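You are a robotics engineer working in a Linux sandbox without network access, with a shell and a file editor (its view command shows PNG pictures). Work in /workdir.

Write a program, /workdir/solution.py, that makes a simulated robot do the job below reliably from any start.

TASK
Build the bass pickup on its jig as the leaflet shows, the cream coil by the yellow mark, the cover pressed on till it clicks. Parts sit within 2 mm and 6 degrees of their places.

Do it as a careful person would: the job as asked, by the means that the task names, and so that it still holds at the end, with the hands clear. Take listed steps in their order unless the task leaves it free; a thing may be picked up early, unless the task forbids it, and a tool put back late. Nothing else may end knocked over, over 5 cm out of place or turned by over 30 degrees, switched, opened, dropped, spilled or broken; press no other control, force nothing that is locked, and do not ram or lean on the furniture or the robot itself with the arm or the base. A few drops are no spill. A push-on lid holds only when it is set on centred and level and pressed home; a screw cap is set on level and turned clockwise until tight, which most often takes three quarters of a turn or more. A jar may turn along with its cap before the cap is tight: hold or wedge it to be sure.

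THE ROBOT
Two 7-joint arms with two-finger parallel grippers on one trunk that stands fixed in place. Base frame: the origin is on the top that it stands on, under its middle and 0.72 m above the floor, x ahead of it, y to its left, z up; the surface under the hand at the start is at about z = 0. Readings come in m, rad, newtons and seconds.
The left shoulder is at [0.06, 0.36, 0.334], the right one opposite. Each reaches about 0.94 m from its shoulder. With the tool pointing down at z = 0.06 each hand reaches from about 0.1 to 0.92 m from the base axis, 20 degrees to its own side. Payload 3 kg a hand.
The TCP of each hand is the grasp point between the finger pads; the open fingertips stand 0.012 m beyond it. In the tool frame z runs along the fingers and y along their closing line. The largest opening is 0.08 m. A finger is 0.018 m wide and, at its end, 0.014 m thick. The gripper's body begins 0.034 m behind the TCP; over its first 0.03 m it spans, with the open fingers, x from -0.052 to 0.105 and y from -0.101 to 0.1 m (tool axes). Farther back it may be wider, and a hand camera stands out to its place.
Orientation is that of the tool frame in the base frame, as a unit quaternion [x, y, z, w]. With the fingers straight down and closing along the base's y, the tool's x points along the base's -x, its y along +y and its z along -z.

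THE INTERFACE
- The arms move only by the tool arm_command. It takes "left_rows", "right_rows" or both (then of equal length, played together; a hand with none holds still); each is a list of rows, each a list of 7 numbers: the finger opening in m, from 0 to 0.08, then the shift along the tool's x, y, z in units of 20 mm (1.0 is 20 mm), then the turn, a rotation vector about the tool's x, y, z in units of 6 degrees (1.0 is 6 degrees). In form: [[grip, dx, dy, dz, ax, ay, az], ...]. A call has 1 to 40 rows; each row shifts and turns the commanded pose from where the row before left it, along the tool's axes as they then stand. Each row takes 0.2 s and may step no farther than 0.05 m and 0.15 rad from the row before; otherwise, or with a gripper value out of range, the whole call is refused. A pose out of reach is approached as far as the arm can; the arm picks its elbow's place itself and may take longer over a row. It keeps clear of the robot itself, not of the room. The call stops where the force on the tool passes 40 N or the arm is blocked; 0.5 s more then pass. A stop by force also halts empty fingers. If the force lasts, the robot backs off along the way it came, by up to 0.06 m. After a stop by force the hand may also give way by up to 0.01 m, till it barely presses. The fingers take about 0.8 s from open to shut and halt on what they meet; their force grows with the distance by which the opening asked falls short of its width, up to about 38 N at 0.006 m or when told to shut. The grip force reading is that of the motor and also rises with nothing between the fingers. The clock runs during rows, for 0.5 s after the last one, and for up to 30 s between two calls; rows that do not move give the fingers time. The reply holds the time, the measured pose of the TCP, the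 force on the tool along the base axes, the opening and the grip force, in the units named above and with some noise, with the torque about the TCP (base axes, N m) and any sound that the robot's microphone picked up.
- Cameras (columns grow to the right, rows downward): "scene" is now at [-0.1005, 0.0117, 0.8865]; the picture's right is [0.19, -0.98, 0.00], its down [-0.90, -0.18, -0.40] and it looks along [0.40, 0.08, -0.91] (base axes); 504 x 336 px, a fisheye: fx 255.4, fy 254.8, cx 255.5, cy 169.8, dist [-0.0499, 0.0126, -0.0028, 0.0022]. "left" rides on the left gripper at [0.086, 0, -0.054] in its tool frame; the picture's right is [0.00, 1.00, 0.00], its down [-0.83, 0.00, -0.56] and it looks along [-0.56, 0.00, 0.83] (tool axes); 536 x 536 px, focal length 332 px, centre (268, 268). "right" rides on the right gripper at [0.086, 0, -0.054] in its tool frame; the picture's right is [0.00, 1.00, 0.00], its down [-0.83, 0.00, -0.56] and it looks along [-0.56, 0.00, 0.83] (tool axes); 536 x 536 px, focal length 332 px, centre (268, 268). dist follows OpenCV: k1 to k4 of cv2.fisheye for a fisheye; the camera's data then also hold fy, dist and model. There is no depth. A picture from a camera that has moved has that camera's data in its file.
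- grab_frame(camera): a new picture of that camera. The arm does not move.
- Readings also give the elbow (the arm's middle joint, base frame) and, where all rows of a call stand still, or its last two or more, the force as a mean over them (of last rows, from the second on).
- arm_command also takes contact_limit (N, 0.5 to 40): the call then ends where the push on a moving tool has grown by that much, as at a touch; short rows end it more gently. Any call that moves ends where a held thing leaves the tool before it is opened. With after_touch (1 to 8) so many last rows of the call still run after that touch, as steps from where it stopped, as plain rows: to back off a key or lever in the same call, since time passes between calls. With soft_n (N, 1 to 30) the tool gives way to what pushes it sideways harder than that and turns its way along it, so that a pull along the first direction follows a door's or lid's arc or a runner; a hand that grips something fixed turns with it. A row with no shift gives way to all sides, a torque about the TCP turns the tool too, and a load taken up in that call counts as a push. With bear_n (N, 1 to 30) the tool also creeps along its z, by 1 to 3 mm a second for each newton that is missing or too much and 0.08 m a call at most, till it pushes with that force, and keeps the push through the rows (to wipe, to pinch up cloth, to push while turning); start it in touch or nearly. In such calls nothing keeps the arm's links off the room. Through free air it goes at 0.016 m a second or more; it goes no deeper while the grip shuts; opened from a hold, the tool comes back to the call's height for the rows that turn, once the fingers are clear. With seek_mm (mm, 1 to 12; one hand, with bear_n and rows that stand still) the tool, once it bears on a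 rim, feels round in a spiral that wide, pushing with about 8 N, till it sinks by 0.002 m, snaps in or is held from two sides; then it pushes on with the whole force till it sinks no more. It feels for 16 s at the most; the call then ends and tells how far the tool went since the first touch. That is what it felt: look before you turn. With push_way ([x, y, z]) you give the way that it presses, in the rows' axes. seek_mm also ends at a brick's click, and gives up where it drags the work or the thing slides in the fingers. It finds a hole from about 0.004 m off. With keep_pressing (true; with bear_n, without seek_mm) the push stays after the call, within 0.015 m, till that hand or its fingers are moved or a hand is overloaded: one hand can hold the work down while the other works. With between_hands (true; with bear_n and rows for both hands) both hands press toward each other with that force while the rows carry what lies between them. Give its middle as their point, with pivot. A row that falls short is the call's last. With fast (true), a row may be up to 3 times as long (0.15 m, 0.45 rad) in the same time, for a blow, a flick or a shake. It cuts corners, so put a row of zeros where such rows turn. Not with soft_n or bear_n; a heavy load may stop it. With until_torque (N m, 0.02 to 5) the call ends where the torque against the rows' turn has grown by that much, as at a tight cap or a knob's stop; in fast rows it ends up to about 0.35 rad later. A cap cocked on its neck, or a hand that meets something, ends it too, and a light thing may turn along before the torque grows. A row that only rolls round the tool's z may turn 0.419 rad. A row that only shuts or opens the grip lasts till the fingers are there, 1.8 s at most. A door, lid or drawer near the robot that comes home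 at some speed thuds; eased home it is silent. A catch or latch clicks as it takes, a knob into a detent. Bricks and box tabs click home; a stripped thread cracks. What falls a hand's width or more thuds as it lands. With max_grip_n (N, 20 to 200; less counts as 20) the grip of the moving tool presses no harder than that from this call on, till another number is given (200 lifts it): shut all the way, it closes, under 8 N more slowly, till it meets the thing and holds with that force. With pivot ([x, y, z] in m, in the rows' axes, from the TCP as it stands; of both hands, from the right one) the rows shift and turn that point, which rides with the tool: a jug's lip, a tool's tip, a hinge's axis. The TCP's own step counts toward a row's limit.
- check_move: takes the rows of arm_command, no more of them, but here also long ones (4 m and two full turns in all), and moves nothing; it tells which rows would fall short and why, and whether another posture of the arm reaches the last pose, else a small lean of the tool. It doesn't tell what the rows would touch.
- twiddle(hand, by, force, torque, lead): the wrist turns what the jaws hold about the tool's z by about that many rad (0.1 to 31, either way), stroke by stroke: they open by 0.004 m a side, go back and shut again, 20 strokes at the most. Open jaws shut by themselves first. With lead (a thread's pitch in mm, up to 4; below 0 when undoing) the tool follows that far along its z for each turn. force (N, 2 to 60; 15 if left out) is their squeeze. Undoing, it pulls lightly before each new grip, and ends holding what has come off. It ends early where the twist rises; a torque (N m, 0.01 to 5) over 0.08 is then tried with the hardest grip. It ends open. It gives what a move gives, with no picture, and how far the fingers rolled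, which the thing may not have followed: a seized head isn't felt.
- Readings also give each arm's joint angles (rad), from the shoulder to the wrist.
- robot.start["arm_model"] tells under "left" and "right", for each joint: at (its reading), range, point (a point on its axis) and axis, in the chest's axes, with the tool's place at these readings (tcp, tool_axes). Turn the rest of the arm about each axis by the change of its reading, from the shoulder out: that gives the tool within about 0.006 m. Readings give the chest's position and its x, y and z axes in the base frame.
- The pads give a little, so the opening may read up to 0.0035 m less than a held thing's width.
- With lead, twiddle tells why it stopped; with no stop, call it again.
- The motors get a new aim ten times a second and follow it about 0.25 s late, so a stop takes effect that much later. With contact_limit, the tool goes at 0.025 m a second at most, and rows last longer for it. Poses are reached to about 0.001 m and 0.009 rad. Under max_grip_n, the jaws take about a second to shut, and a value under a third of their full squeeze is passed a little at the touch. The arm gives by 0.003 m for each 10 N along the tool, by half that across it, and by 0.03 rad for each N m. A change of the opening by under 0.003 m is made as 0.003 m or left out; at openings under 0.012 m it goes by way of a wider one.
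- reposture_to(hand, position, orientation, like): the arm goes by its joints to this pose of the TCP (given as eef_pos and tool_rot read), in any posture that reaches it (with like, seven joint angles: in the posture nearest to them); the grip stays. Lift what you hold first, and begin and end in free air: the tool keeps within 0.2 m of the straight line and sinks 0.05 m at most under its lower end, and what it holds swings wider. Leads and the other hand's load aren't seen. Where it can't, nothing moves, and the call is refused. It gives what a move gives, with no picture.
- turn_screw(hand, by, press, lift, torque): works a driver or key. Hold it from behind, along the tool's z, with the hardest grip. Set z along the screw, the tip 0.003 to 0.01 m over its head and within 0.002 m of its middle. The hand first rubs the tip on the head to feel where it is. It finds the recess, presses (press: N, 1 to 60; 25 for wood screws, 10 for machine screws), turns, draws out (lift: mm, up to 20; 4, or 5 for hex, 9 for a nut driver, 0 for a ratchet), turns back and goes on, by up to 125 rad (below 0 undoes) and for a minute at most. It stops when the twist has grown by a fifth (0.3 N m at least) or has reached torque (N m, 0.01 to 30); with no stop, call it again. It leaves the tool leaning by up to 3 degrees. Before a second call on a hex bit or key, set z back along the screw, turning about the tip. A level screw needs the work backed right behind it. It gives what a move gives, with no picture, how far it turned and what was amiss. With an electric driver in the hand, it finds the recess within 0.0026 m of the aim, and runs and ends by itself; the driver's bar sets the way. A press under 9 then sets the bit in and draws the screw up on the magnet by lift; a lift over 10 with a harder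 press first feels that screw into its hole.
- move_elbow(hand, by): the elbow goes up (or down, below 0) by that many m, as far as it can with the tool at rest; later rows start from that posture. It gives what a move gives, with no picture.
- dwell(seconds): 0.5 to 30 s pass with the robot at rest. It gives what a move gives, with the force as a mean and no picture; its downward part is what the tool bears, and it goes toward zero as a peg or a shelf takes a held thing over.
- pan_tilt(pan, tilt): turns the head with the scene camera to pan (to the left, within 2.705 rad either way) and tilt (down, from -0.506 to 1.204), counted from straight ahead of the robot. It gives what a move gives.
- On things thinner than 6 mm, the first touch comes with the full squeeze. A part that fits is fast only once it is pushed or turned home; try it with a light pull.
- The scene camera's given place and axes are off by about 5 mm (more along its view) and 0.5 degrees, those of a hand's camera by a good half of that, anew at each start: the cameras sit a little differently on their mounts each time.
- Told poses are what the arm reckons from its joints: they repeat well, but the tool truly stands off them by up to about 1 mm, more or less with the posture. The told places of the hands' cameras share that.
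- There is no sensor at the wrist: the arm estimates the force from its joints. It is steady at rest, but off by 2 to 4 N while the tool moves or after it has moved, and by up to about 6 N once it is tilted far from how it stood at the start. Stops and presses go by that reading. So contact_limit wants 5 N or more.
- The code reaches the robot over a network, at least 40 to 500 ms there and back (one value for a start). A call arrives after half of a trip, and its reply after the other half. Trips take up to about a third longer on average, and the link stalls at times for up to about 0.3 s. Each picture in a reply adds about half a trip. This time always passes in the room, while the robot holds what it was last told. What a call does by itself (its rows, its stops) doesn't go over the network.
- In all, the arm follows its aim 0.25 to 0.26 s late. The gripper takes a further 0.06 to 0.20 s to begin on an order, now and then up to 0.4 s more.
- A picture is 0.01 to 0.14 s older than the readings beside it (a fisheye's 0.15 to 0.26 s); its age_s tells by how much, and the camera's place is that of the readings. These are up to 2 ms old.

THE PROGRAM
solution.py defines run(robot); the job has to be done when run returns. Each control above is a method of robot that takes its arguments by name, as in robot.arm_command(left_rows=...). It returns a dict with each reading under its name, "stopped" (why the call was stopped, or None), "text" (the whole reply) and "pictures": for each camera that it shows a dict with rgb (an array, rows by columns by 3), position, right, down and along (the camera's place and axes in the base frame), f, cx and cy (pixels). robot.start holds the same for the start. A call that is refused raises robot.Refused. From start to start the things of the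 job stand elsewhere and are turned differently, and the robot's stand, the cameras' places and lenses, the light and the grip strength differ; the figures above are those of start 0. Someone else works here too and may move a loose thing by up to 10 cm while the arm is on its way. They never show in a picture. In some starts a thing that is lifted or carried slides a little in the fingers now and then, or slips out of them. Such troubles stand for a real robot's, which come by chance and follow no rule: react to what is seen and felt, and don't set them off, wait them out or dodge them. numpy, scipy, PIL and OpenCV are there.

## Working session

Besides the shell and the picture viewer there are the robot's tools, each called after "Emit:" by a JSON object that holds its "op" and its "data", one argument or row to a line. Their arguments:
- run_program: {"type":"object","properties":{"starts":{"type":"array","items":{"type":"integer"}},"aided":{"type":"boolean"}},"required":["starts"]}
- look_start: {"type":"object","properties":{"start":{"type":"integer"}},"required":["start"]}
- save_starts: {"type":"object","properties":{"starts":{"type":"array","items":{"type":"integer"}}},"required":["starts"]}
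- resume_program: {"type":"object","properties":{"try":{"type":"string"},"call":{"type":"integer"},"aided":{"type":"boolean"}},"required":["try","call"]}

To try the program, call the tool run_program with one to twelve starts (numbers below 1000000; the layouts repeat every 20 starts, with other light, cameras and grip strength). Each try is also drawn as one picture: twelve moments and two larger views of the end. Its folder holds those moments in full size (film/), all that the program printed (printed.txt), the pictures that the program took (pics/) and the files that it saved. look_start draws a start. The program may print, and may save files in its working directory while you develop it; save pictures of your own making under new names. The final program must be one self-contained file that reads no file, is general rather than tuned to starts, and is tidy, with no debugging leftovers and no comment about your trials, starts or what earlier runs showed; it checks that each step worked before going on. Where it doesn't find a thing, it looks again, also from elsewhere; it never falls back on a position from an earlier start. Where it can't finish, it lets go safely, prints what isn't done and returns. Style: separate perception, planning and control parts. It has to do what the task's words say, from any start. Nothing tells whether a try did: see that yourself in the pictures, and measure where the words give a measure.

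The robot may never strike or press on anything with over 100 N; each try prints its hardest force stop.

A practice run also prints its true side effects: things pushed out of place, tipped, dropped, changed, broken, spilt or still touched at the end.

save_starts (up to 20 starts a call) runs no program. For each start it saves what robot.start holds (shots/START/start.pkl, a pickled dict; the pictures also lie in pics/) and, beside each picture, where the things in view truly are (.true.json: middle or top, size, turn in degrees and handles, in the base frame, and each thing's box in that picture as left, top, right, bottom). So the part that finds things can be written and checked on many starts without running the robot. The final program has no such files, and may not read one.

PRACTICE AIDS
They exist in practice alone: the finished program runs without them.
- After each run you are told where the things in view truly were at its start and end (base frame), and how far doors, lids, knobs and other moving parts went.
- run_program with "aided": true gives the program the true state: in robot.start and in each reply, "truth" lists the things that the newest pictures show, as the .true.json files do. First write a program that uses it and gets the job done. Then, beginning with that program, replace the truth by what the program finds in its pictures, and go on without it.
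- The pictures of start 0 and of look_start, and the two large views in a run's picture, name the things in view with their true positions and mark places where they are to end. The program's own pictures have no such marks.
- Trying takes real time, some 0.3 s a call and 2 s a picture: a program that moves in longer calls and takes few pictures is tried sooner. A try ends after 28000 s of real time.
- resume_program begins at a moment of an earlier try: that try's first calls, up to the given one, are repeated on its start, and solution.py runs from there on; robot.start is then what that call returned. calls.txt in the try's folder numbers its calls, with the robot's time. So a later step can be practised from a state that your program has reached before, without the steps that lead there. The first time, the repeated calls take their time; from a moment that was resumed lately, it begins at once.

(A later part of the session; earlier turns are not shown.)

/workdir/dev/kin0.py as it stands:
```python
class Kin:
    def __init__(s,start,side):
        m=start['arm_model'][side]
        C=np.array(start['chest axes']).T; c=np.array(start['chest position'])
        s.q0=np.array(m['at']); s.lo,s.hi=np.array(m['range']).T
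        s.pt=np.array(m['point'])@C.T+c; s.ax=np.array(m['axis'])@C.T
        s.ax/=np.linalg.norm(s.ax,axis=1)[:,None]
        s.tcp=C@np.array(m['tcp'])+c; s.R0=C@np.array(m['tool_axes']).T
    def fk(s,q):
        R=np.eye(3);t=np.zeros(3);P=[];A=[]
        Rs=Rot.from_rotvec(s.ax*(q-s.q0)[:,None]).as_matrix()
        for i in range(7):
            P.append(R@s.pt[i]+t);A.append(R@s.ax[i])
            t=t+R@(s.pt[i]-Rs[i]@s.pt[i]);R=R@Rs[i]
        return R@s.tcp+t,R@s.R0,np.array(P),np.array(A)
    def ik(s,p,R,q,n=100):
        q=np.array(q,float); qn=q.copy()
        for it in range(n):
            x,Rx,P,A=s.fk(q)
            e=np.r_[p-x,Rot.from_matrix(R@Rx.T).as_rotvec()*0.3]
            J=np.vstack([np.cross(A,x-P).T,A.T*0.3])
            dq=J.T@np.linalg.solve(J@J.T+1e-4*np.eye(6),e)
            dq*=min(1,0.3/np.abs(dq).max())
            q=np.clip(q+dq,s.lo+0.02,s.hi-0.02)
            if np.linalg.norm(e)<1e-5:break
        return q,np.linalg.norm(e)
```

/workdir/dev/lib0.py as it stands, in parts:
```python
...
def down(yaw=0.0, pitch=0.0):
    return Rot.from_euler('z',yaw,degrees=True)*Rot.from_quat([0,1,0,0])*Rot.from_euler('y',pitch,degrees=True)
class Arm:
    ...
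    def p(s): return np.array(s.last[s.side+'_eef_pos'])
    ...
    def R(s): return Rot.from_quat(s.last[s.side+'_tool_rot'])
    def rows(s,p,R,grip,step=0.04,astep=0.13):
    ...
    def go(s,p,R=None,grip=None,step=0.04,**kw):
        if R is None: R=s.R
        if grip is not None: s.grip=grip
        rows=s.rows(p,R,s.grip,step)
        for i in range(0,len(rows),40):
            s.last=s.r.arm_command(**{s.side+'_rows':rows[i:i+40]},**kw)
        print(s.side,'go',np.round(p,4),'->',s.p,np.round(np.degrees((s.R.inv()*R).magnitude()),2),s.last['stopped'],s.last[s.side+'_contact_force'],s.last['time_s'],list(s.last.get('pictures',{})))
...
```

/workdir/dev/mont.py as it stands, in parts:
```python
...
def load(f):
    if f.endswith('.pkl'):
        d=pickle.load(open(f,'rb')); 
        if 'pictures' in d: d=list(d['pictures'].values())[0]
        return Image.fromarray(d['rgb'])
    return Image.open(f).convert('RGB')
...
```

View /tmp/m.png

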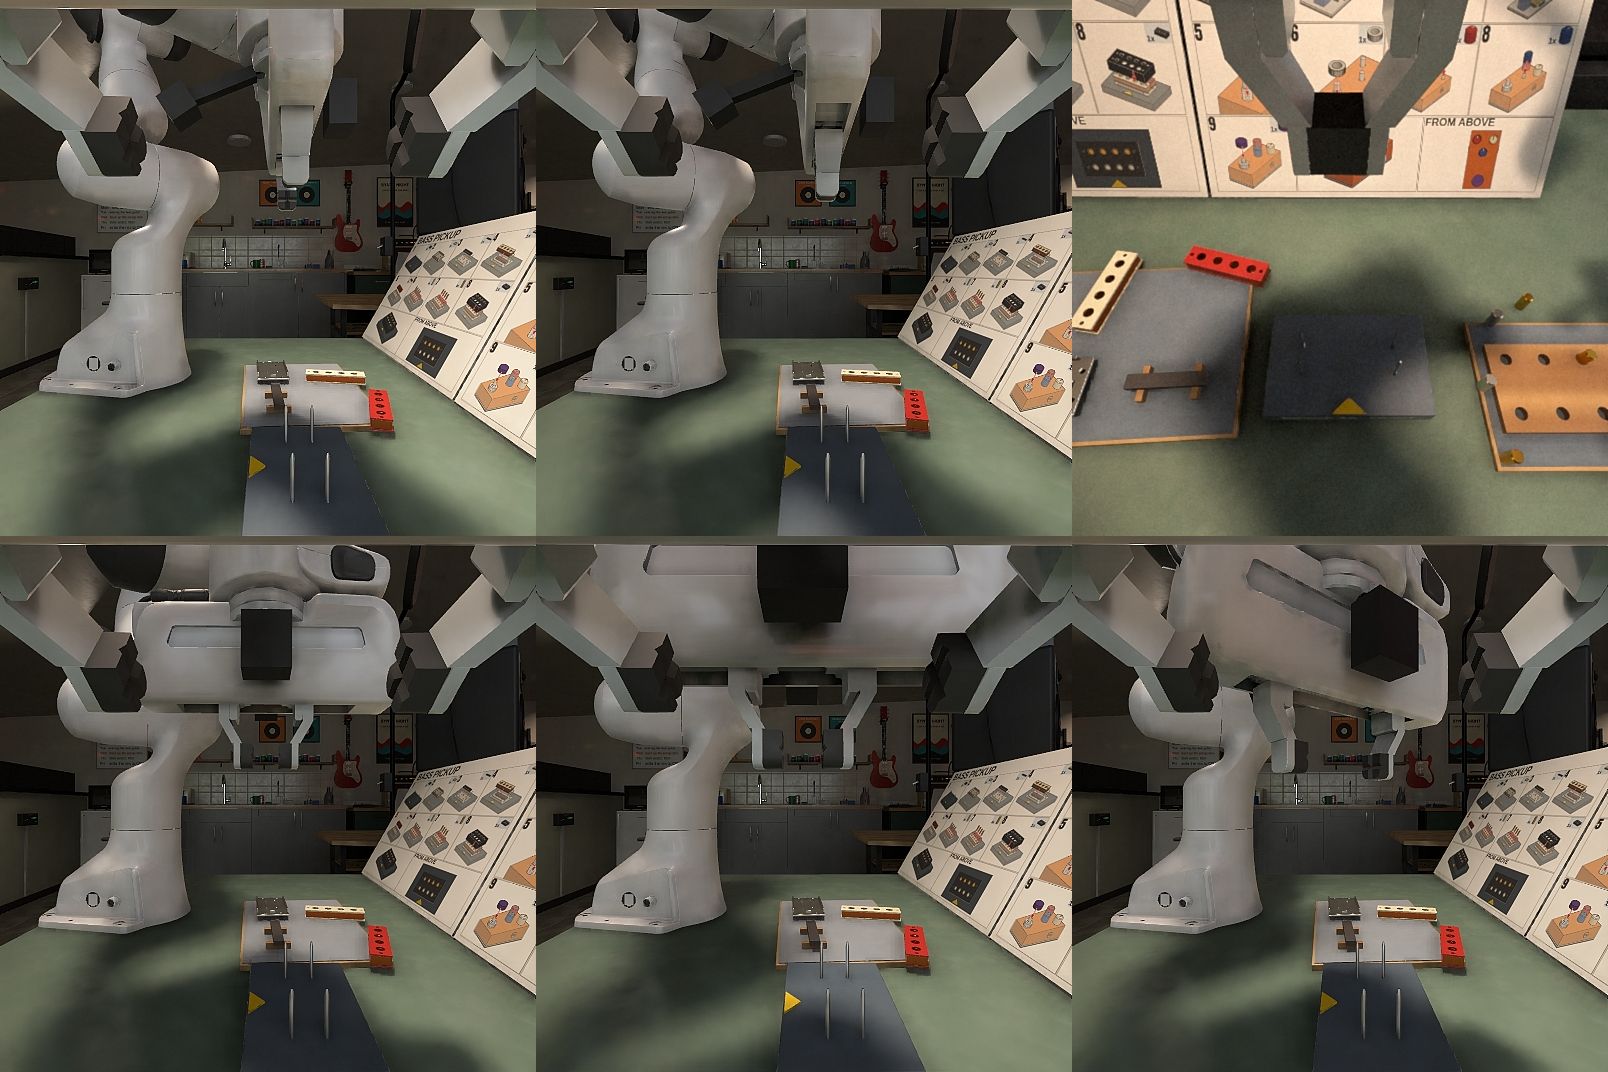

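```bash
cd /workdir; cat > dev/util.py <<'E'
import numpy as np, cv2, pickle
from PIL import Image
def pic(f):
    d=pickle.load(open(f,'rb'))
    return list(d['pictures'].values())[0] if 'pictures' in d else d
def proj(p,X):
    d=np.asarray(X)-p['position']
    z=d@p['along']
    return np.stack([p['cx']-.5+p['f']*(d@p['right'])/z,p['cy']-.5+p['f']*(d@p['down'])/z],-1)
def plane(p,o,u,v,ur,vr,res,gamma=0.6,grid=0.01):
    a=np.arange(ur[0],ur[1],res);b=np.arange(vr[0],vr[1],res)
    X=np.array(o)+a[None,:,None]*np.array(u)+b[:,None,None]*np.array(v)
    m=proj(p,X).astype(np.float32)
    im=cv2.remap(p['rgb'],m[...,0],m[...,1],cv2.INTER_CUBIC)
    im=np.ascontiguousarray((255*(im/255.)**gamma).astype(np.uint8))
    if grid:
      for x in np.arange(np.ceil(ur[0]/grid),ur[1]/grid):
        for y in np.arange(np.ceil(vr[0]/grid),vr[1]/grid):
            c=(int(round((x*grid-ur[0])/res)),int(round((y*grid-vr[0])/res)))
            cv2.drawMarker(im,c,(255,0,0) if x==0 or y==0 else (0,255,255),cv2.MARKER_CROSS,5,1)
    return im
E
cd dev; python3 -c "
from util import *
a=plane(pic('../runs/003_start0/g1.pkl'),[0.2804,0.0794-.01,0.2506],[-1,0,0],[0,0,-1],(-0.07,0.12),(-0.12,0.02),0.00025,0.5)
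b=plane(pic('../runs/003_start0/g3.pkl'),[0.2603,-0.0302-.009,0.21],[1,0,0],[0,0,-1],(-0.05,0.05),(-0.05,0.02),0.000125,0.5)
Image.fromarray(np.hstack([a[:560],b[:560]])).save('/tmp/m.png')
r='../runs/002_start0/'
def ax(y): y=np.radians(y); return [np.cos(y),np.sin(y),0],[np.sin(y),-np.cos(y),0]
a=plane(pic(r+'d1.pkl'),[0.268,0.339,0.018],*ax(-87),(-0.055,0.055),(-0.035,0.035),0.00014)
b=plane(pic(r+'d0.pkl'),[0.364,0.311,0.021],*ax(-9),(-0.055,0.055),(-0.035,0.035),0.00014)
c=plane(pic(r+'e2.pkl'),[0.306,-0.258,0.031],*ax(121),(-0.055,0.055),(-0.035,0.035),0.00014,0.4)
d=plane(pic(r+'d4.pkl'),[0.29,0.07,0.02],*ax(-90),(-0.0825,0.0825),(-0.0525,0.0525),0.00021,0.5)
Image.fromarray(np.vstack([np.hstack([a,b]),np.hstack([c[:500],d[:500]])])).save('/tmp/m1.png')
"
```

```text
(no output)
```

View /tmp/m.png

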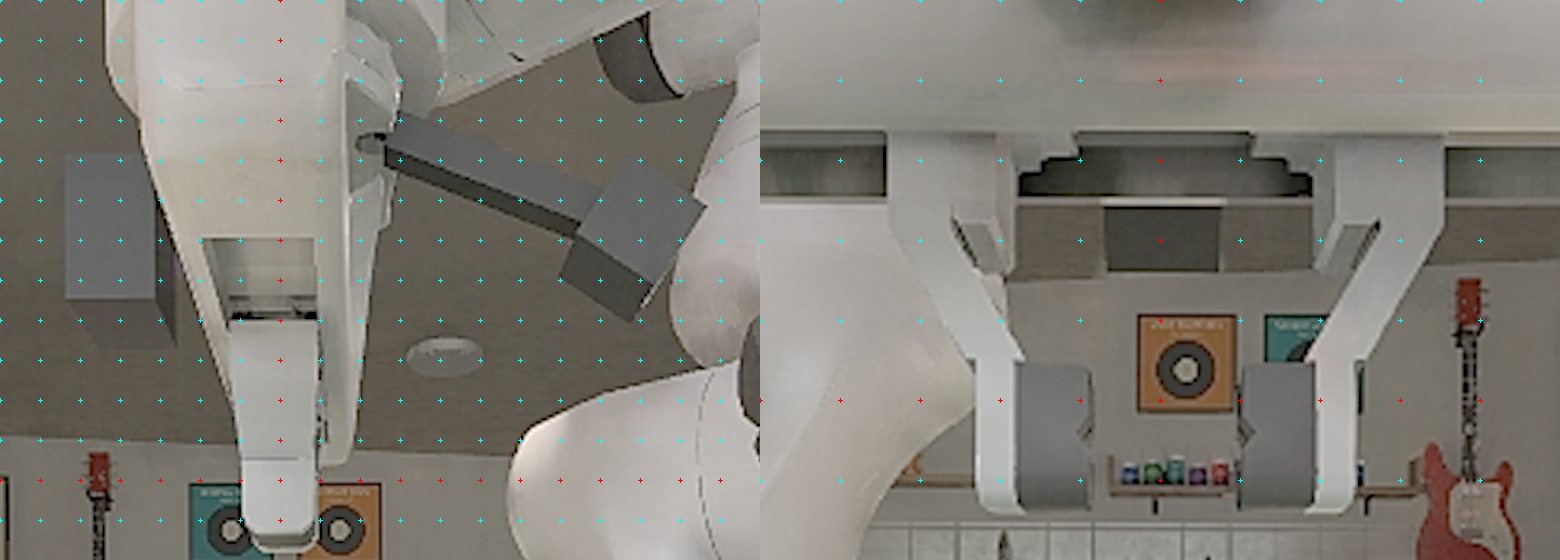

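View /tmp/m1.png

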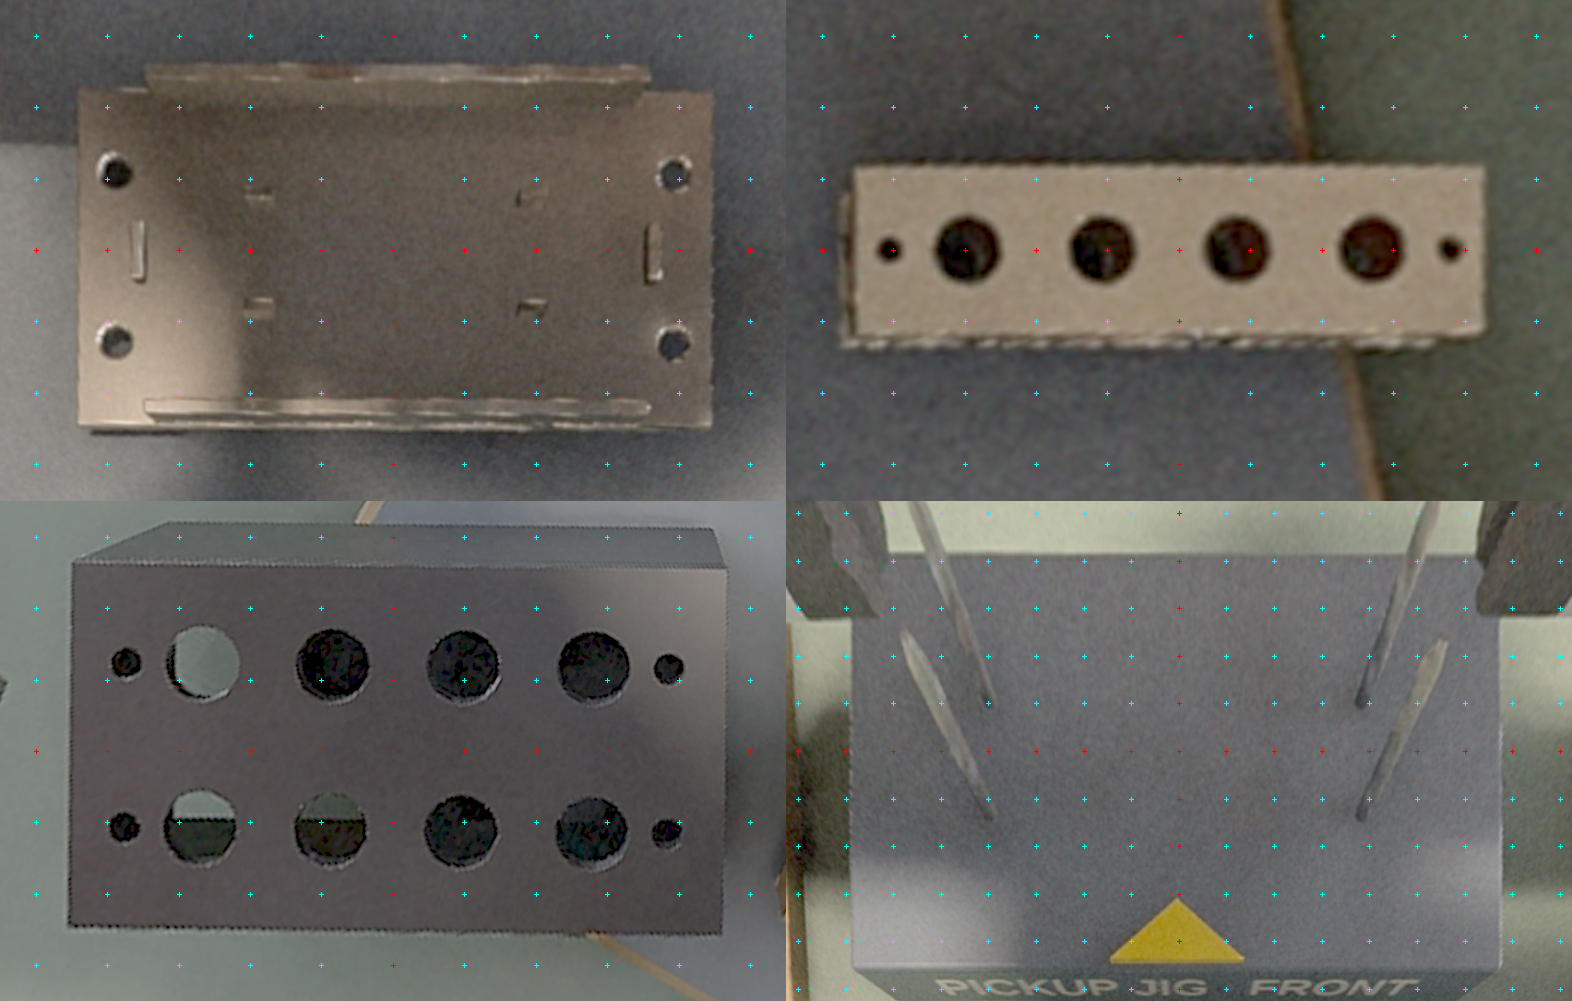

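```bash
cd /workdir; cat dev/lib0.py dev/kin0.py > solution.py; cat >> solution.py <<'E'
def run(robot):
    L=Arm(robot,'left');Rr=Arm(robot,'right')
    def show(tag,p,R):
        print(tag,np.round((L.p-p)*1000,1),np.round(np.degrees((L.R*R.inv()).as_rotvec()),2),L.last['left_contact_force'],L.last['left_finger_gap'],L.last['stopped'],L.last['time_s'],np.round((K.fk(np.array(L.last['left_joint angles']))[0]-L.p)*1000,1))
    def cmd(rows,**k): L.last=robot.arm_command(left_rows=rows,**k)
    K=Kin(robot.start,'left')
    p=np.array([0.29,0.07,0.1]);R=down(-90)
    L.go([0.36,0.1,0.25],down(0))
    L.go(p,R); show('arrive',p,R)
    for i in range(3): cmd([[0.08,0,0,0,0,0,0]]*2); show('zero',p,R)
    L.last=robot.dwell(seconds=2); show('dwell',p,R)
    for i in range(4): cmd(L.rows(p,R,0.08)); show('corr',p,R)
    for i in range(5): cmd([[0.08,0.01,0,0,0,0,0]]); show('x+.2',p,R)
    for i in range(5): cmd([[0.08,-0.01,0,0,0,0,0]]); show('x-.2',p,R)
    for i in range(4): cmd([[0.0,0,0,0.5,0,0,0]]); show('z+10',p,R)
    cmd([[0.0,0,0,0.1,0,0,0]]*10); show('z+20',p,R)
    cmd([[0.0,0,0,0.05,0,0,0]]*15,contact_limit=5); show('touch',p,R); print(L.last['text'][:200])
    for i in range(2): cmd([[0.0,0,0,0,0,0,0]]*3); show('zero',p,R)
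    for i in range(5): cmd([[0.0,0,0,0.025,0,0,0]]+[[0.0,0,0,0,0,0,0]]*3); show('z+.5',p,R)
    for i in range(10): cmd([[0.0,0,0,-0.025,0,0,0]]+[[0.0,0,0,0,0,0,0]]*3); show('z-.5',p,R)
    cmd([[0.0,0,0,0,0,0,0]]*10,bear_n=20); show('bear',p,R); print(L.last['text'][:200], L.last['text'][-200:])
    cmd([[0.0,0,0,0,0,0,0]]*3); show('zero',p,R)
    L.go(p,R); show('arrive',p,R)
    for y in [-0.2,0.07,-0.3,0.07]:
        L.go([0.25 if y<0 else .29,y,0.1],down(-90 if y>0 else -170 if y>-.25 else 0)); print(L.last['left_joint angles'])
E
```

```text
(no output)
```

Emit:
{"op": "run_program", "data": {
  "starts": [0],
  "aided": true
}}

```text
start 0: the program ran to its end; ended at 79 s after 50 calls; force stops 1, the hardest at 40 N; side effects: none; picture: runs/004_start0/film.png
truly, at the start (base frame, m): pickup base plate middle [0.268, 0.339, 0.02], turned -87.0 degrees; ferrite bar middle [0.273, 0.224, 0.019], turned -87.0 degrees; cream coil middle [0.364, 0.311, 0.015], turned -9.0 degrees; red coil middle [0.394, 0.197, 0.015], turned -106.0 degrees; gold pole piece middle [0.353, -0.108, 0.011], turned -53.0 degrees; pickup cover middle [0.306, -0.258, 0.019], turned 121.0 degrees; boom microphone middle [0.48, -0.12, 0.287], turned 90.0 degrees; pedal leaflet middle [0.604, 0.03, 0.133], turned -90.0 degrees; pickup jig middle [0.29, 0.07, 0.027], turned -90.0 degrees; coil board middle [0.31, 0.286, 0.008], turned -87.0 degrees; pole board middle [0.27, -0.165, 0.008], turned -90.0 degrees; pickup leaflet middle [0.604, 0.455, 0.133], turned -90.0 degrees
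truly, at the end (base frame, m): pickup base plate middle [0.268, 0.339, 0.02], turned -87.0 degrees; ferrite bar middle [0.273, 0.224, 0.019], turned -87.0 degrees; cream coil middle [0.364, 0.311, 0.015], turned -9.0 degrees; red coil middle [0.394, 0.197, 0.015], turned -106.0 degrees; gold pole piece middle [0.353, -0.108, 0.011], turned -53.0 degrees; pickup cover middle [0.306, -0.258, 0.019], turned 121.0 degrees; pickup jig middle [0.29, 0.07, 0.027], turned -90.0 degrees; boom microphone middle [0.48, -0.12, 0.287], turned 90.0 degrees; coil board middle [0.31, 0.286, 0.008], turned -87.0 degrees; pole board middle [0.27, -0.165, 0.008], turned -90.0 degrees; pedal leaflet middle [0.604, 0.03, 0.133], turned -90.0 degrees
 0.08  0.24 -0.32] [-2.5, 1.0, 4.8] 0.0 None 45.2 [-0.8 -0.1  0. ]
z-.5 [  0.6  -0.5 -67.7] [ 0.08  0.24 -0.32] [-2.5, 1.0, 4.8] 0.0 None 46.8 [-0.8 -0.1  0. ]
z-.5 [  0.6  -0.5 -67.7] [ 0.08  0.24 -0.32] [-2.3, 1.0, 4.8] 0.0 None 48.4 [-0.8 -0.1  0. ]
z-.5 [  0.6  -0.5 -67.7] [ 0.08  0.24 -0.32] [-1.9, 0.2, 2.1] 0.0 None 50.0 [ 0.5 -0.   0.3]
z-.5 [  0.6  -0.5 -67.7] [ 0.08  0.24 -0.32] [-1.8, 0.1, 2.1] 0.0 None 51.6 [ 0.5 -0.   0.3]
z-.5 [  0.6  -0.5 -67.7] [ 0.16  0.32 -0.32] [-1.4, -0.7, -1.0] 0.0 None 53.2 [0.3 0.  0.2]
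z-.5 [  0.6  -0.5 -67.7] [ 0.16  0.32 -0.32] [-1.3, -0.8, -1.0] 0.0 None 54.7 [0.3 0.  0.2]
z-.5 [  0.6  -0.3 -66.5] [ 0.16  0.32 -0.32] [-1.8, -0.4, -2.1] 0.0 None 56.3 [-0.5  0.2 -0.3]
z-.5 [  0.6  -0.3 -66.5] [ 0.16  0.32 -0.32] [-1.9, -0.5, -2.1] 0.0 None 57.9 [-0.5  0.2 -0.3]
z-.5 [  0.5  -0.2 -65.7] [ 0.16  0.32 -0.32] [-1.8, -0.6, -2.2] 0.0 None 59.4 [ 0.3  0.2 -0.2]
z-.5 [  0.5  -0.2 -65.6] [ 0.16  0.32 -0.32] [-1.8, -0.6, -2.2] 0.0 None 61.0 [ 0.3  0.2 -0.3]
bear [  0.6  -0.3 -67.4] [ 0.16  0.32 -0.32] [-1.6, -1.2, -1.4] 0.0003 stopped in row 2 (left hand): the force on the tool passed its limit at 40 N (the readings are from after the stop); the commanded pose is now the measured one 62.1 [-0.6  0.4  0.1]
time_s: 62.1
left_eef_pos: [0.2906, 0.0697, 0.0326]
left_tool_rot: [0.709, 0.705, -0.001, -0.003]
left_contact_force: [-1.6, -1.2, -1.4]
left_mean force: [-2.97, 0.72, 3.73]
left_wrist_torque: [0.18,  54]
stops so far: 1, the hardest at 40 N
stopped in row 2 (left hand): the force on the tool passed its limit at 40 N (the readings are from after the stop); the commanded pose is now the measured one
zero [  0.5  -0.2 -67.7] [ 0.16  0.32 -0.32] [-2.0, -0.3, -0.8] 0.0 None 63.5 [0.4 0.3 0. ]
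left go [0.29 0.07 0.1 ] -> [0.29   0.0696 0.0994] 0.2 None [-1.5, 0.3, -1.9] 65.2 []
arrive [ 0.  -0.4 -0.6] [-0.08  0.08  0.16] [-1.5, 0.3, -1.9] 0.0795 None 65.2 [-0.5  1.  -0.5]
left go [ 0.25 -0.2   0.1 ] -> [ 0.2494 -0.1998  0.0998] 0.44 None [-1.8, 2.8, -0.6] 68.2 []
[0.829, 0.522, 0.415, 2.054, -0.354, 0.637, -1.489]
left go [0.29 0.07 0.1 ] -> [0.2889 0.071  0.0996] 0.71 None [-1.7, -0.8, -1.0] 71.2 []
[0.654, 0.016, 0.246, 2.826, 0.014, 0.298, -0.679]
left go [ 0.25 -0.3   0.1 ] -> [ 0.25   -0.2928  0.0973] 2.16 None [-2.3, 2.3, -1.9] 75.3 []
[1.115, 0.712, 0.199, 1.667, -0.197, 0.789, 1.372]
left go [0.29 0.07 0.1 ] -> [0.2909 0.0705 0.0997] 0.38 None [-2.7, -1.9, -1.0] 78.4 []
[0.372, 0.023, 0.518, 2.819, -0.019, 0.304, -0.667]
```

```bash
cd /workdir; head -48 runs/004_start0/printed.txt | cut -c1-170
```

```text
left go [0.36 0.1  0.25] -> [0.3605 0.1003 0.2493] 0.16 None [-1.0, 2.1, -1.7] 1.5 []
left go [0.29 0.07 0.1 ] -> [0.2889 0.0697 0.1005] 0.38 None [-1.0, 2.3, 0.0] 4.8 []
arrive [-1.1 -0.3  0.5] [ 0.24  0.24 -0.16] [-1.0, 2.3, 0.0] 0.0799 None 4.8 [ 0.2  0.4 -0.1]
zero [-1.1 -0.1  0.5] [0.16 0.32 0.16] [-1.0, 2.3, 0.0] 0.0799 None 6.0 [ 0.2  0.2 -0.1]
zero [-1.1 -0.1  0.5] [0.16 0.32 0.16] [-1.1, 2.2, 0.0] 0.0799 None 7.2 [ 0.2  0.2 -0.1]
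zero [-1.1 -0.1  0.5] [0.16 0.32 0.16] [-1.1, 2.2, 0.0] 0.0799 None 8.3 [ 0.2  0.2 -0.1]
dwell [-1.1 -0.1  0.5] [0.16 0.32 0.16] [-1.1, 2.3, -0.1] 0.0799 None 11.1 [ 0.2  0.2 -0.1]
corr [ 0.  -0.5 -0.7] [-0.16 -0.32 -0.32] [-1.2, 2.4, -0.9] 0.0799 None 12.1 [0.2 0.  0.1]
corr [-0.1  0.1  0.5] [0.16 0.32 0.16] [-1.3, 0.2, -2.1] 0.0799 None 13.1 [ 0.7 -0.1  0.4]
corr [-0.4  0.5  0.4] [-0.16 -0.32  0.16] [-1.7, 0.5, -1.4] 0.0799 None 14.0 [-0.1  0.3 -0.5]
corr [ 0.8 -0.4 -0.1] [-0.32  0.16 -0.32] [-1.3, 0.5, -1.6] 0.0799 None 15.0 [ 0.4 -0.1  0.4]
x+.2 [ 0.7 -0.4 -0.1] [-0.32  0.16 -0.32] [-1.3, 0.5, -1.6] 0.0799 None 15.9 [ 0.1  0.2 -0.3]
x+.2 [ 0.8 -0.4 -0.1] [-0.32  0.16 -0.32] [-1.3, 0.5, -1.7] 0.0799 None 16.9 [-0.   0.2 -0.3]
x+.2 [ 0.7  0.8 -0.1] [-0.32  0.16 -0.32] [-1.7, 0.0, -1.8] 0.0799 None 17.9 [ 0.4 -0.4  0.5]
x+.2 [0.7 0.7 0. ] [-0.32  0.16 -0.32] [-1.7, 0.0, -1.8] 0.0799 None 18.9 [ 0.1 -0.   0.2]
x+.2 [0.7 0.7 0. ] [-0.32  0.16 -0.32] [-1.7, 0.0, -1.9] 0.0799 None 19.9 [ 0.1 -0.   0.2]
x-.2 [0.7 0.7 0. ] [-0.32  0.16 -0.32] [-1.7, 0.0, -1.7] 0.0799 None 20.8 [ 0.1 -0.   0.2]
x-.2 [0.7 0.7 0. ] [-0.32  0.16 -0.32] [-1.7, 0.1, -1.8] 0.0799 None 21.8 [ 0.1 -0.   0.2]
x-.2 [0.7 0.7 0. ] [-0.32  0.16 -0.32] [-1.7, 0.0, -1.8] 0.0799 None 22.8 [ 0.1 -0.   0.2]
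x-.2 [ 0.8 -0.2 -0.2] [-0.32  0.16 -0.32] [-1.8, 0.9, -1.8] 0.0799 None 23.7 [-0.3 -0.3 -0.2]
x-.2 [ 0.8 -0.1 -0.2] [-0.32  0.16 -0.32] [-1.8, 0.8, -1.8] 0.0799 None 24.7 [-1.   0.5 -0.8]
z+10 [  0.5  -0.1 -10.1] [ 0.16  0.32 -0.32] [-0.6, 1.3, -1.8] 0.0 None 26.2 [-0.1 -0.3  0.2]
z+10 [  0.6   0.  -21. ] [ 0.16  0.32 -0.32] [-1.4, 0.1, -0.4] 0.0 None 27.1 [0.4 0.1 0.4]
z+10 [  0.5  -0.3 -30.4] [ 0.16  0.32 -0.32] [-0.8, -1.2, -0.3] 0.0 None 28.1 [ 0.4  0.  -0. ]
z+10 [  0.6   0.  -40.2] [ 0.16  0.32 -0.32] [-1.2, 1.0, 0.1] 0.0 None 29.1 [-0.2  0.6 -0.4]
z+20 [  0.7  -0.8 -60.4] [ 0.16  0.32 -0.32] [-1.3, -1.1, -0.1] 0.0 None 31.8 [-0.2 -0.4  0.2]
touch [  0.6  -0.5 -67.7] [ 0.16  0.32 -0.32] [-1.4, -0.9, -0.6] 0.0 stopped in row 10 (left hand): the force on the tool changed by as much as was asked; the commanded p
time_s: 34.7
left_eef_pos: [0.2906, 0.0695, 0.0323]
left_tool_rot: [0.709, 0.705, -0.001, -0.003]
left_contact_force: [-1.4, -0.9, -0.6]
left_wrist_torque: [0.2, -0.05, 0.01]
left_finger_gap: 0.0
left
zero [  0.6  -0.5 -67.7] [ 0.16  0.32 -0.32] [-1.5, -0.9, -0.9] 0.0 None 36.0 [0.3 0.  0.2]
zero [  0.6  -0.5 -67.7] [ 0.16  0.32 -0.32] [-1.5, -0.9, -0.9] 0.0 None 37.4 [0.3 0.  0.2]
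z+.5 [  0.6  -0.5 -67.7] [ 0.16  0.32 -0.32] [-1.4, -0.9, -0.9] 0.0 None 39.0 [0.3 0.  0.2]
z+.5 [  0.6  -0.5 -67.7] [ 0.08  0.24 -0.32] [-1.9, 0.1, 1.7] 0.0 None 40.5 [-0.3  0.8 -0.1]
z+.5 [  0.6  -0.5 -67.7] [ 0.08  0.24 -0.32] [-1.8, 0.1, 1.7] 0.0 None 42.1 [-0.3  0.8 -0.1]
z+.5 [  0.6  -0.5 -67.7] [ 0.08  0.24 -0.32] [-2.3, 1.1, 4.8] 0.0 None 43.7 [-0.8 -0.1  0. ]
z+.5 [  0.6  -0.5 -67.7] [ 0.08  0.24 -0.32] [-2.5, 1.0, 4.8] 0.0 None 45.2 [-0.8 -0.1  0. ]
z-.5 [  0.6  -0.5 -67.7] [ 0.08  0.24 -0.32] [-2.5, 1.0, 4.8] 0.0 None 46.8 [-0.8 -0.1  0. ]
z-.5 [  0.6  -0.5 -67.7] [ 0.08  0.24 -0.32] [-2.3, 1.0, 4.8] 0.0 None 48.4 [-0.8 -0.1  0. ]
z-.5 [  0.6  -0.5 -67.7] [ 0.08  0.24 -0.32] [-1.9, 0.2, 2.1] 0.0 None 50.0 [ 0.5 -0.   0.3]
z-.5 [  0.6  -0.5 -67.7] [ 0.08  0.24 -0.32] [-1.8, 0.1, 2.1] 0.0 None 51.6 [ 0.5 -0.   0.3]
z-.5 [  0.6  -0.5 -67.7] [ 0.16  0.32 -0.32] [-1.4, -0.7, -1.0] 0.0 None 53.2 [0.3 0.  0.2]
z-.5 [  0.6  -0.5 -67.7] [ 0.16  0.32 -0.32] [-1.3, -0.8, -1.0] 0.0 None 54.7 [0.3 0.  0.2]
z-.5 [  0.6  -0.3 -66.5] [ 0.16  0.32 -0.32] [-1.8, -0.4, -2.1] 0.0 None 56.3 [-0.5  0.2 -0.3]
```

```bash
cd /workdir; cat dev/lib0.py dev/kin0.py > solution.py; cat >> solution.py <<'E'
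class Arm2(Arm):
    def init(s): s.cp=Arm.p.fget(s); s.cR=Arm.R.fget(s)
    @property
    def p(s): return s.cp
    @property
    def R(s): return s.cR
def run(robot):
    L=Arm2(robot,'left');L.init()
    def to(tag,p,R,extra=0):
        p=np.array(p)
        L.last=robot.arm_command(left_rows=L.rows(p,R,0.08)+[[0.08,0,0,0,0,0,0]]*extra);L.cp=p;L.cR=R
        m=np.array(L.last['left_eef_pos']);Rm=Rot.from_quat(L.last['left_tool_rot'])
        print(tag,np.round(p*1000,1),np.round((m-p)*1000,1),np.round(np.degrees((Rm*R.inv()).as_rotvec()),2),L.last['left_contact_force'],L.last['left_joint angles'])
    p=np.array([0.29,0.07,0.1]);R=down(-90)
    to('a',[0.36,0.1,0.25],down(0))
    to('a',p,R)
    rng=np.random.default_rng(0)
    for i in range(10): to('r',p+rng.uniform(-.006,.006,3),R)
    to('a',p,R)
    for i in range(1,11): to('x',p+[0.0002*i,0,0],R)
    for i in range(9,-1,-1): to('x',p+[0.0002*i,0,0],R)
    for i in range(1,9): to('xz',p+[0.0002*i,0,-0.002*i],R)
    for i in range(1,7): to('yaw',p,down(-90+0.2*i))
E
```

```text
(no output)
```

Emit:
{"op": "run_program", "data": {
  "starts": [0],
  "aided": true
}}

```text
start 0: the program ran to its end; ended at 49 s after 47 calls; force stops 0; side effects: none; picture: runs/005_start0/film.png
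truly, at the start (base frame, m): pickup base plate middle [0.268, 0.339, 0.02], turned -87.0 degrees; ferrite bar middle [0.273, 0.224, 0.019], turned -87.0 degrees; cream coil middle [0.364, 0.311, 0.015], turned -9.0 degrees; red coil middle [0.394, 0.197, 0.015], turned -106.0 degrees; gold pole piece middle [0.353, -0.108, 0.011], turned -53.0 degrees; pickup cover middle [0.306, -0.258, 0.019], turned 121.0 degrees; boom microphone middle [0.48, -0.12, 0.287], turned 90.0 degrees; pedal leaflet middle [0.604, 0.03, 0.133], turned -90.0 degrees; pickup jig middle [0.29, 0.07, 0.027], turned -90.0 degrees; coil board middle [0.31, 0.286, 0.008], turned -87.0 degrees; pole board middle [0.27, -0.165, 0.008], turned -90.0 degrees; pickup leaflet middle [0.604, 0.455, 0.133], turned -90.0 degrees
truly, at the end (base frame, m): pickup base plate middle [0.268, 0.339, 0.02], turned -87.0 degrees; ferrite bar middle [0.273, 0.224, 0.019], turned -87.0 degrees; cream coil middle [0.364, 0.311, 0.015], turned -9.0 degrees; red coil middle [0.394, 0.197, 0.015], turned -106.0 degrees; gold pole piece middle [0.353, -0.108, 0.011], turned -53.0 degrees; pickup cover middle [0.306, -0.258, 0.019], turned 121.0 degrees; pickup jig middle [0.29, 0.07, 0.027], turned -90.0 degrees; boom microphone middle [0.48, -0.12, 0.287], turned 90.0 degrees; coil board middle [0.31, 0.286, 0.008], turned -87.0 degrees; pole board middle [0.27, -0.165, 0.008], turned -90.0 degrees; pedal leaflet middle [0.604, 0.03, 0.133], turned -90.0 degrees
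 -0.24  0.08] [-2.9, 0.0, -0.2] [0.702, 0.017, 0.194, 2.819, -0.016, 0.302, -0.656]
x [290.8  70.  100. ] [-0.2 -0.1  0.6] [-0.08 -0.24  0.08] [-2.9, 0.0, -0.2] [0.702, 0.017, 0.194, 2.819, -0.016, 0.302, -0.656]
x [290.6  70.  100. ] [ 0.  -0.1  0.6] [-0.08 -0.24  0.08] [-2.9, 0.0, -0.2] [0.702, 0.017, 0.194, 2.819, -0.016, 0.302, -0.656]
x [290.4  70.  100. ] [ 0.2 -0.1  0.6] [-0.08 -0.24  0.08] [-2.9, 0.0, -0.2] [0.702, 0.017, 0.194, 2.819, -0.016, 0.302, -0.656]
x [290.2  70.  100. ] [ 0.4 -0.1  0.6] [-0.08 -0.24  0.08] [-2.9, 0.0, -0.2] [0.702, 0.017, 0.194, 2.819, -0.016, 0.302, -0.656]
x [290.  70. 100.] [ 0.1 -0.2  0.3] [-0.08 -0.24  0.08] [-2.1, 0.5, -0.3] [0.702, 0.017, 0.195, 2.82, -0.016, 0.302, -0.654]
xz [290.2  70.   98. ] [ 0.  -0.1  0. ] [-0.08 -0.24  0.08] [-2.4, 0.4, 0.5] [0.702, 0.026, 0.194, 2.819, -0.023, 0.295, -0.651]
xz [290.4  70.   96. ] [-0.2 -0.3  0. ] [-0.08 -0.24  0.08] [-1.9, 0.4, 1.1] [0.702, 0.033, 0.194, 2.819, -0.028, 0.288, -0.648]
xz [290.6  70.   94. ] [-0.5  0.   0.4] [-0.08 -0.24  0.08] [-1.7, 0.1, 1.0] [0.7, 0.04, 0.192, 2.817, -0.033, 0.281, -0.644]
xz [290.8  70.   92. ] [0.4 0.  0.1] [-0.16 -0.16  0.16] [-2.1, 0.4, 0.6] [0.698, 0.049, 0.19, 2.815, -0.04, 0.274, -0.642]
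xz [291.  70.  90.] [ 0.2  0.3 -0. ] [-0.16 -0.16  0.08] [-2.8, -0.2, 0.7] [0.7, 0.058, 0.188, 2.815, -0.045, 0.269, -0.637]
xz [291.2  70.   88. ] [ 0.   0.1 -0. ] [-0.16 -0.16  0.08] [-2.3, 0.1, 0.8] [0.7, 0.066, 0.187, 2.813, -0.052, 0.26, -0.632]
xz [291.4  70.   86. ] [-0.1  0.  -0.1] [-0.16 -0.16  0.08] [-2.2, -0.3, 0.0] [0.7, 0.073, 0.185, 2.813, -0.059, 0.253, -0.627]
xz [291.6  70.   84. ] [-0.4  0.   0. ] [-0.08 -0.24  0.16] [-1.9, 0.6, 0.4] [0.7, 0.08, 0.182, 2.812, -0.066, 0.248, -0.623]
yaw [290.  70. 100.] [-0.3  0.6  0. ] [-0.08 -0.24 -0.04] [-0.6, -0.1, -2.4] [0.696, 0.016, 0.201, 2.822, -0.014, 0.3, -0.656]
yaw [290.  70. 100.] [-0.2  0.3 -0.1] [-0.08 -0.24 -0.32] [-0.5, -0.1, -2.3] [0.696, 0.016, 0.201, 2.822, -0.016, 0.3, -0.656]
yaw [290.  70. 100.] [-0.2  0.3 -0.1] [-0.08 -0.24  0.05] [-1.1, -0.7, -2.2] [0.696, 0.017, 0.201, 2.822, -0.016, 0.3, -0.646]
yaw [290.  70. 100.] [-0.2  0.3 -0.1] [-0.08 -0.24 -0.15] [-1.0, -0.7, -2.2] [0.696, 0.017, 0.201, 2.822, -0.016, 0.3, -0.648]
yaw [290.  70. 100.] [-0.2  0.3 -0.1] [-0.08 -0.24  0.13] [-1.1, -0.9, -2.0] [0.696, 0.017, 0.201, 2.822, -0.016, 0.3, -0.639]
yaw [290.  70. 100.] [-0.2  0.3 -0.2] [-0.08 -0.24 -0.07] [-1.0, -0.9, -2.1] [0.696, 0.017, 0.201, 2.822, -0.016, 0.3, -0.637]
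```

```bash
cd /workdir; head -30 runs/005_start0/printed.txt | cut -c1-170
```

```text
a [360. 100. 250.] [ 0.5  0.3 -0.7] [ 0.   -0.11  0.11] [-1.0, 2.1, -1.7] [0.49, -0.347, 0.229, 2.665, 0.103, 0.817, 0.637]
a [290.  70. 100.] [-0.2  0.4  0.1] [-0.16  0.16 -0.  ] [-1.0, 2.1, 0.2] [0.71, 0.016, 0.188, 2.82, 0.007, 0.304, -0.681]
r [291.6  67.2  94.5] [ 0.2 -0.3  0.4] [-0.32  0.16  0.16] [-2.2, 1.8, 0.4] [0.71, 0.045, 0.185, 2.806, -0.009, 0.29, -0.663]
r [284.2  73.8 105. ] [-0.1 -0.4  0.7] [-0.32  0.16  0.16] [-1.8, 0.9, -1.2] [0.714, -0.017, 0.195, 2.841, 0.03, 0.314, -0.686]
r [291.3  72.8 100.5] [-0.3 -0.2  0.2] [-0.08 -0.08  0.16] [-3.5, 1.3, -0.2] [0.705, 0.012, 0.187, 2.826, -0.012, 0.302, -0.665]
r [295.2  73.8  94. ] [ 0.3 -0.3  0.6] [-0.16 -0.16  0.16] [-3.8, 0.5, -0.3] [0.698, 0.04, 0.18, 2.817, -0.031, 0.283, -0.663]
r [294.3  64.4 102.8] [0.  0.1 0.5] [-0.08 -0.24  0.16] [-2.1, 1.3, -3.5] [0.707, 0.021, 0.19, 2.8, -0.019, 0.318, -0.653]
r [286.1  74.4 100.5] [-0.1 -0.4 -0.1] [-0.08 -0.24  0.16] [0.5, -0.5, -1.5] [0.707, 0.003, 0.194, 2.838, -0.007, 0.295, -0.66]
r [287.6  69.1  94.3] [-0.6  0.3  0.2] [ 0.   -0.16  0.16] [-1.0, 2.6, -0.6] [0.709, 0.037, 0.194, 2.822, -0.031, 0.281, -0.637]
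r [285.5  72.  101.8] [0.1 0.3 0.1] [-0.08 -0.24  0.16] [-1.9, 0.3, -3.0] [0.707, 0.0, 0.197, 2.836, -0.005, 0.302, -0.658]
r [291.4  68.6 106. ] [ 0.   0.5 -0.1] [-0.08 -0.08  0.08] [-2.3, 0.8, -2.5] [0.703, 0.0, 0.195, 2.817, -0.003, 0.323, -0.667]
r [295.8  72.2 101.8] [0.4 0.5 0.3] [-0.08 -0.24  0.16] [-3.4, -0.5, -0.4] [0.695, 0.014, 0.187, 2.815, -0.01, 0.309, -0.675]
a [290.  70. 100.] [0.1 0.5 0.4] [-0.08 -0.24  0.16] [-1.6, -0.6, -0.7] [0.702, 0.016, 0.194, 2.822, -0.016, 0.302, -0.656]
x [290.2  70.  100. ] [0.  0.4 0.5] [-0.08 -0.24  0.16] [-1.5, -0.5, -0.9] [0.702, 0.016, 0.195, 2.822, -0.014, 0.302, -0.658]
x [290.4  70.  100. ] [-0.2  0.4  0.4] [-0.08 -0.24  0.16] [-1.4, -0.5, -1.0] [0.702, 0.016, 0.195, 2.822, -0.014, 0.302, -0.658]
x [290.6  70.  100. ] [-0.4  0.4  0.4] [-0.08 -0.24  0.16] [-1.4, -0.5, -1.0] [0.702, 0.016, 0.195, 2.822, -0.014, 0.302, -0.658]
x [290.8  70.  100. ] [0.1 0.  0.5] [-0.08 -0.24  0.16] [-2.8, 0.3, -0.8] [0.702, 0.017, 0.194, 2.819, -0.016, 0.304, -0.658]
x [291.  70. 100.] [-0.3 -0.1  0.6] [-0.08 -0.24  0.08] [-2.6, 0.1, -0.8] [0.702, 0.017, 0.194, 2.819, -0.016, 0.302, -0.656]
x [291.2  70.  100. ] [-0.5 -0.1  0.6] [-0.08 -0.24  0.08] [-2.5, 0.2, -0.7] [0.702, 0.017, 0.194, 2.819, -0.016, 0.302, -0.656]
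x [291.4  70.  100. ] [ 0.3 -0.1  0.5] [-0.08 -0.24  0.08] [-3.2, 0.2, -0.2] [0.7, 0.019, 0.194, 2.817, -0.016, 0.304, -0.66]
x [291.6  70.  100. ] [ 0.  -0.1  0.4] [-0.08 -0.24  0.08] [-3.2, 0.2, -0.2] [0.7, 0.019, 0.194, 2.817, -0.017, 0.304, -0.66]
x [291.8  70.  100. ] [-0.2 -0.1  0.4] [-0.08 -0.24  0.08] [-3.1, 0.2, -0.2] [0.7, 0.019, 0.194, 2.817, -0.017, 0.304, -0.66]
x [292.  70. 100.] [-0.4 -0.1  0.4] [-0.08 -0.24  0.08] [-3.1, 0.2, -0.2] [0.7, 0.019, 0.194, 2.817, -0.017, 0.304, -0.66]
x [291.8  70.  100. ] [-0.2 -0.1  0.4] [-0.08 -0.24  0.08] [-3.1, 0.2, -0.2] [0.7, 0.019, 0.194, 2.817, -0.017, 0.304, -0.66]
x [291.6  70.  100. ] [ 0.  -0.1  0.4] [-0.08 -0.24  0.08] [-3.1, 0.2, -0.2] [0.7, 0.019, 0.194, 2.817, -0.017, 0.304, -0.66]
x [291.4  70.  100. ] [ 0.2 -0.1  0.4] [-0.08 -0.24  0.08] [-3.1, 0.2, -0.3] [0.7, 0.019, 0.194, 2.817, -0.017, 0.304, -0.66]
x [291.2  70.  100. ] [ 0.4 -0.1  0.4] [-0.08 -0.24  0.08] [-3.2, 0.2, -0.2] [0.7, 0.019, 0.194, 2.817, -0.017, 0.304, -0.66]
x [291.  70. 100.] [-0.4 -0.1  0.6] [-0.08 -0.24  0.08] [-2.9, 0.0, -0.2] [0.702, 0.017, 0.194, 2.819, -0.016, 0.302, -0.656]
x [290.8  70.  100. ] [-0.2 -0.1  0.6] [-0.08 -0.24  0.08] [-2.9, 0.0, -0.2] [0.702, 0.017, 0.194, 2.819, -0.016, 0.302, -0.656]
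x [290.6  70.  100. ] [ 0.  -0.1  0.6] [-0.08 -0.24  0.08] [-2.9, 0.0, -0.2] [0.702, 0.017, 0.194, 2.819, -0.016, 0.302, -0.656]
```

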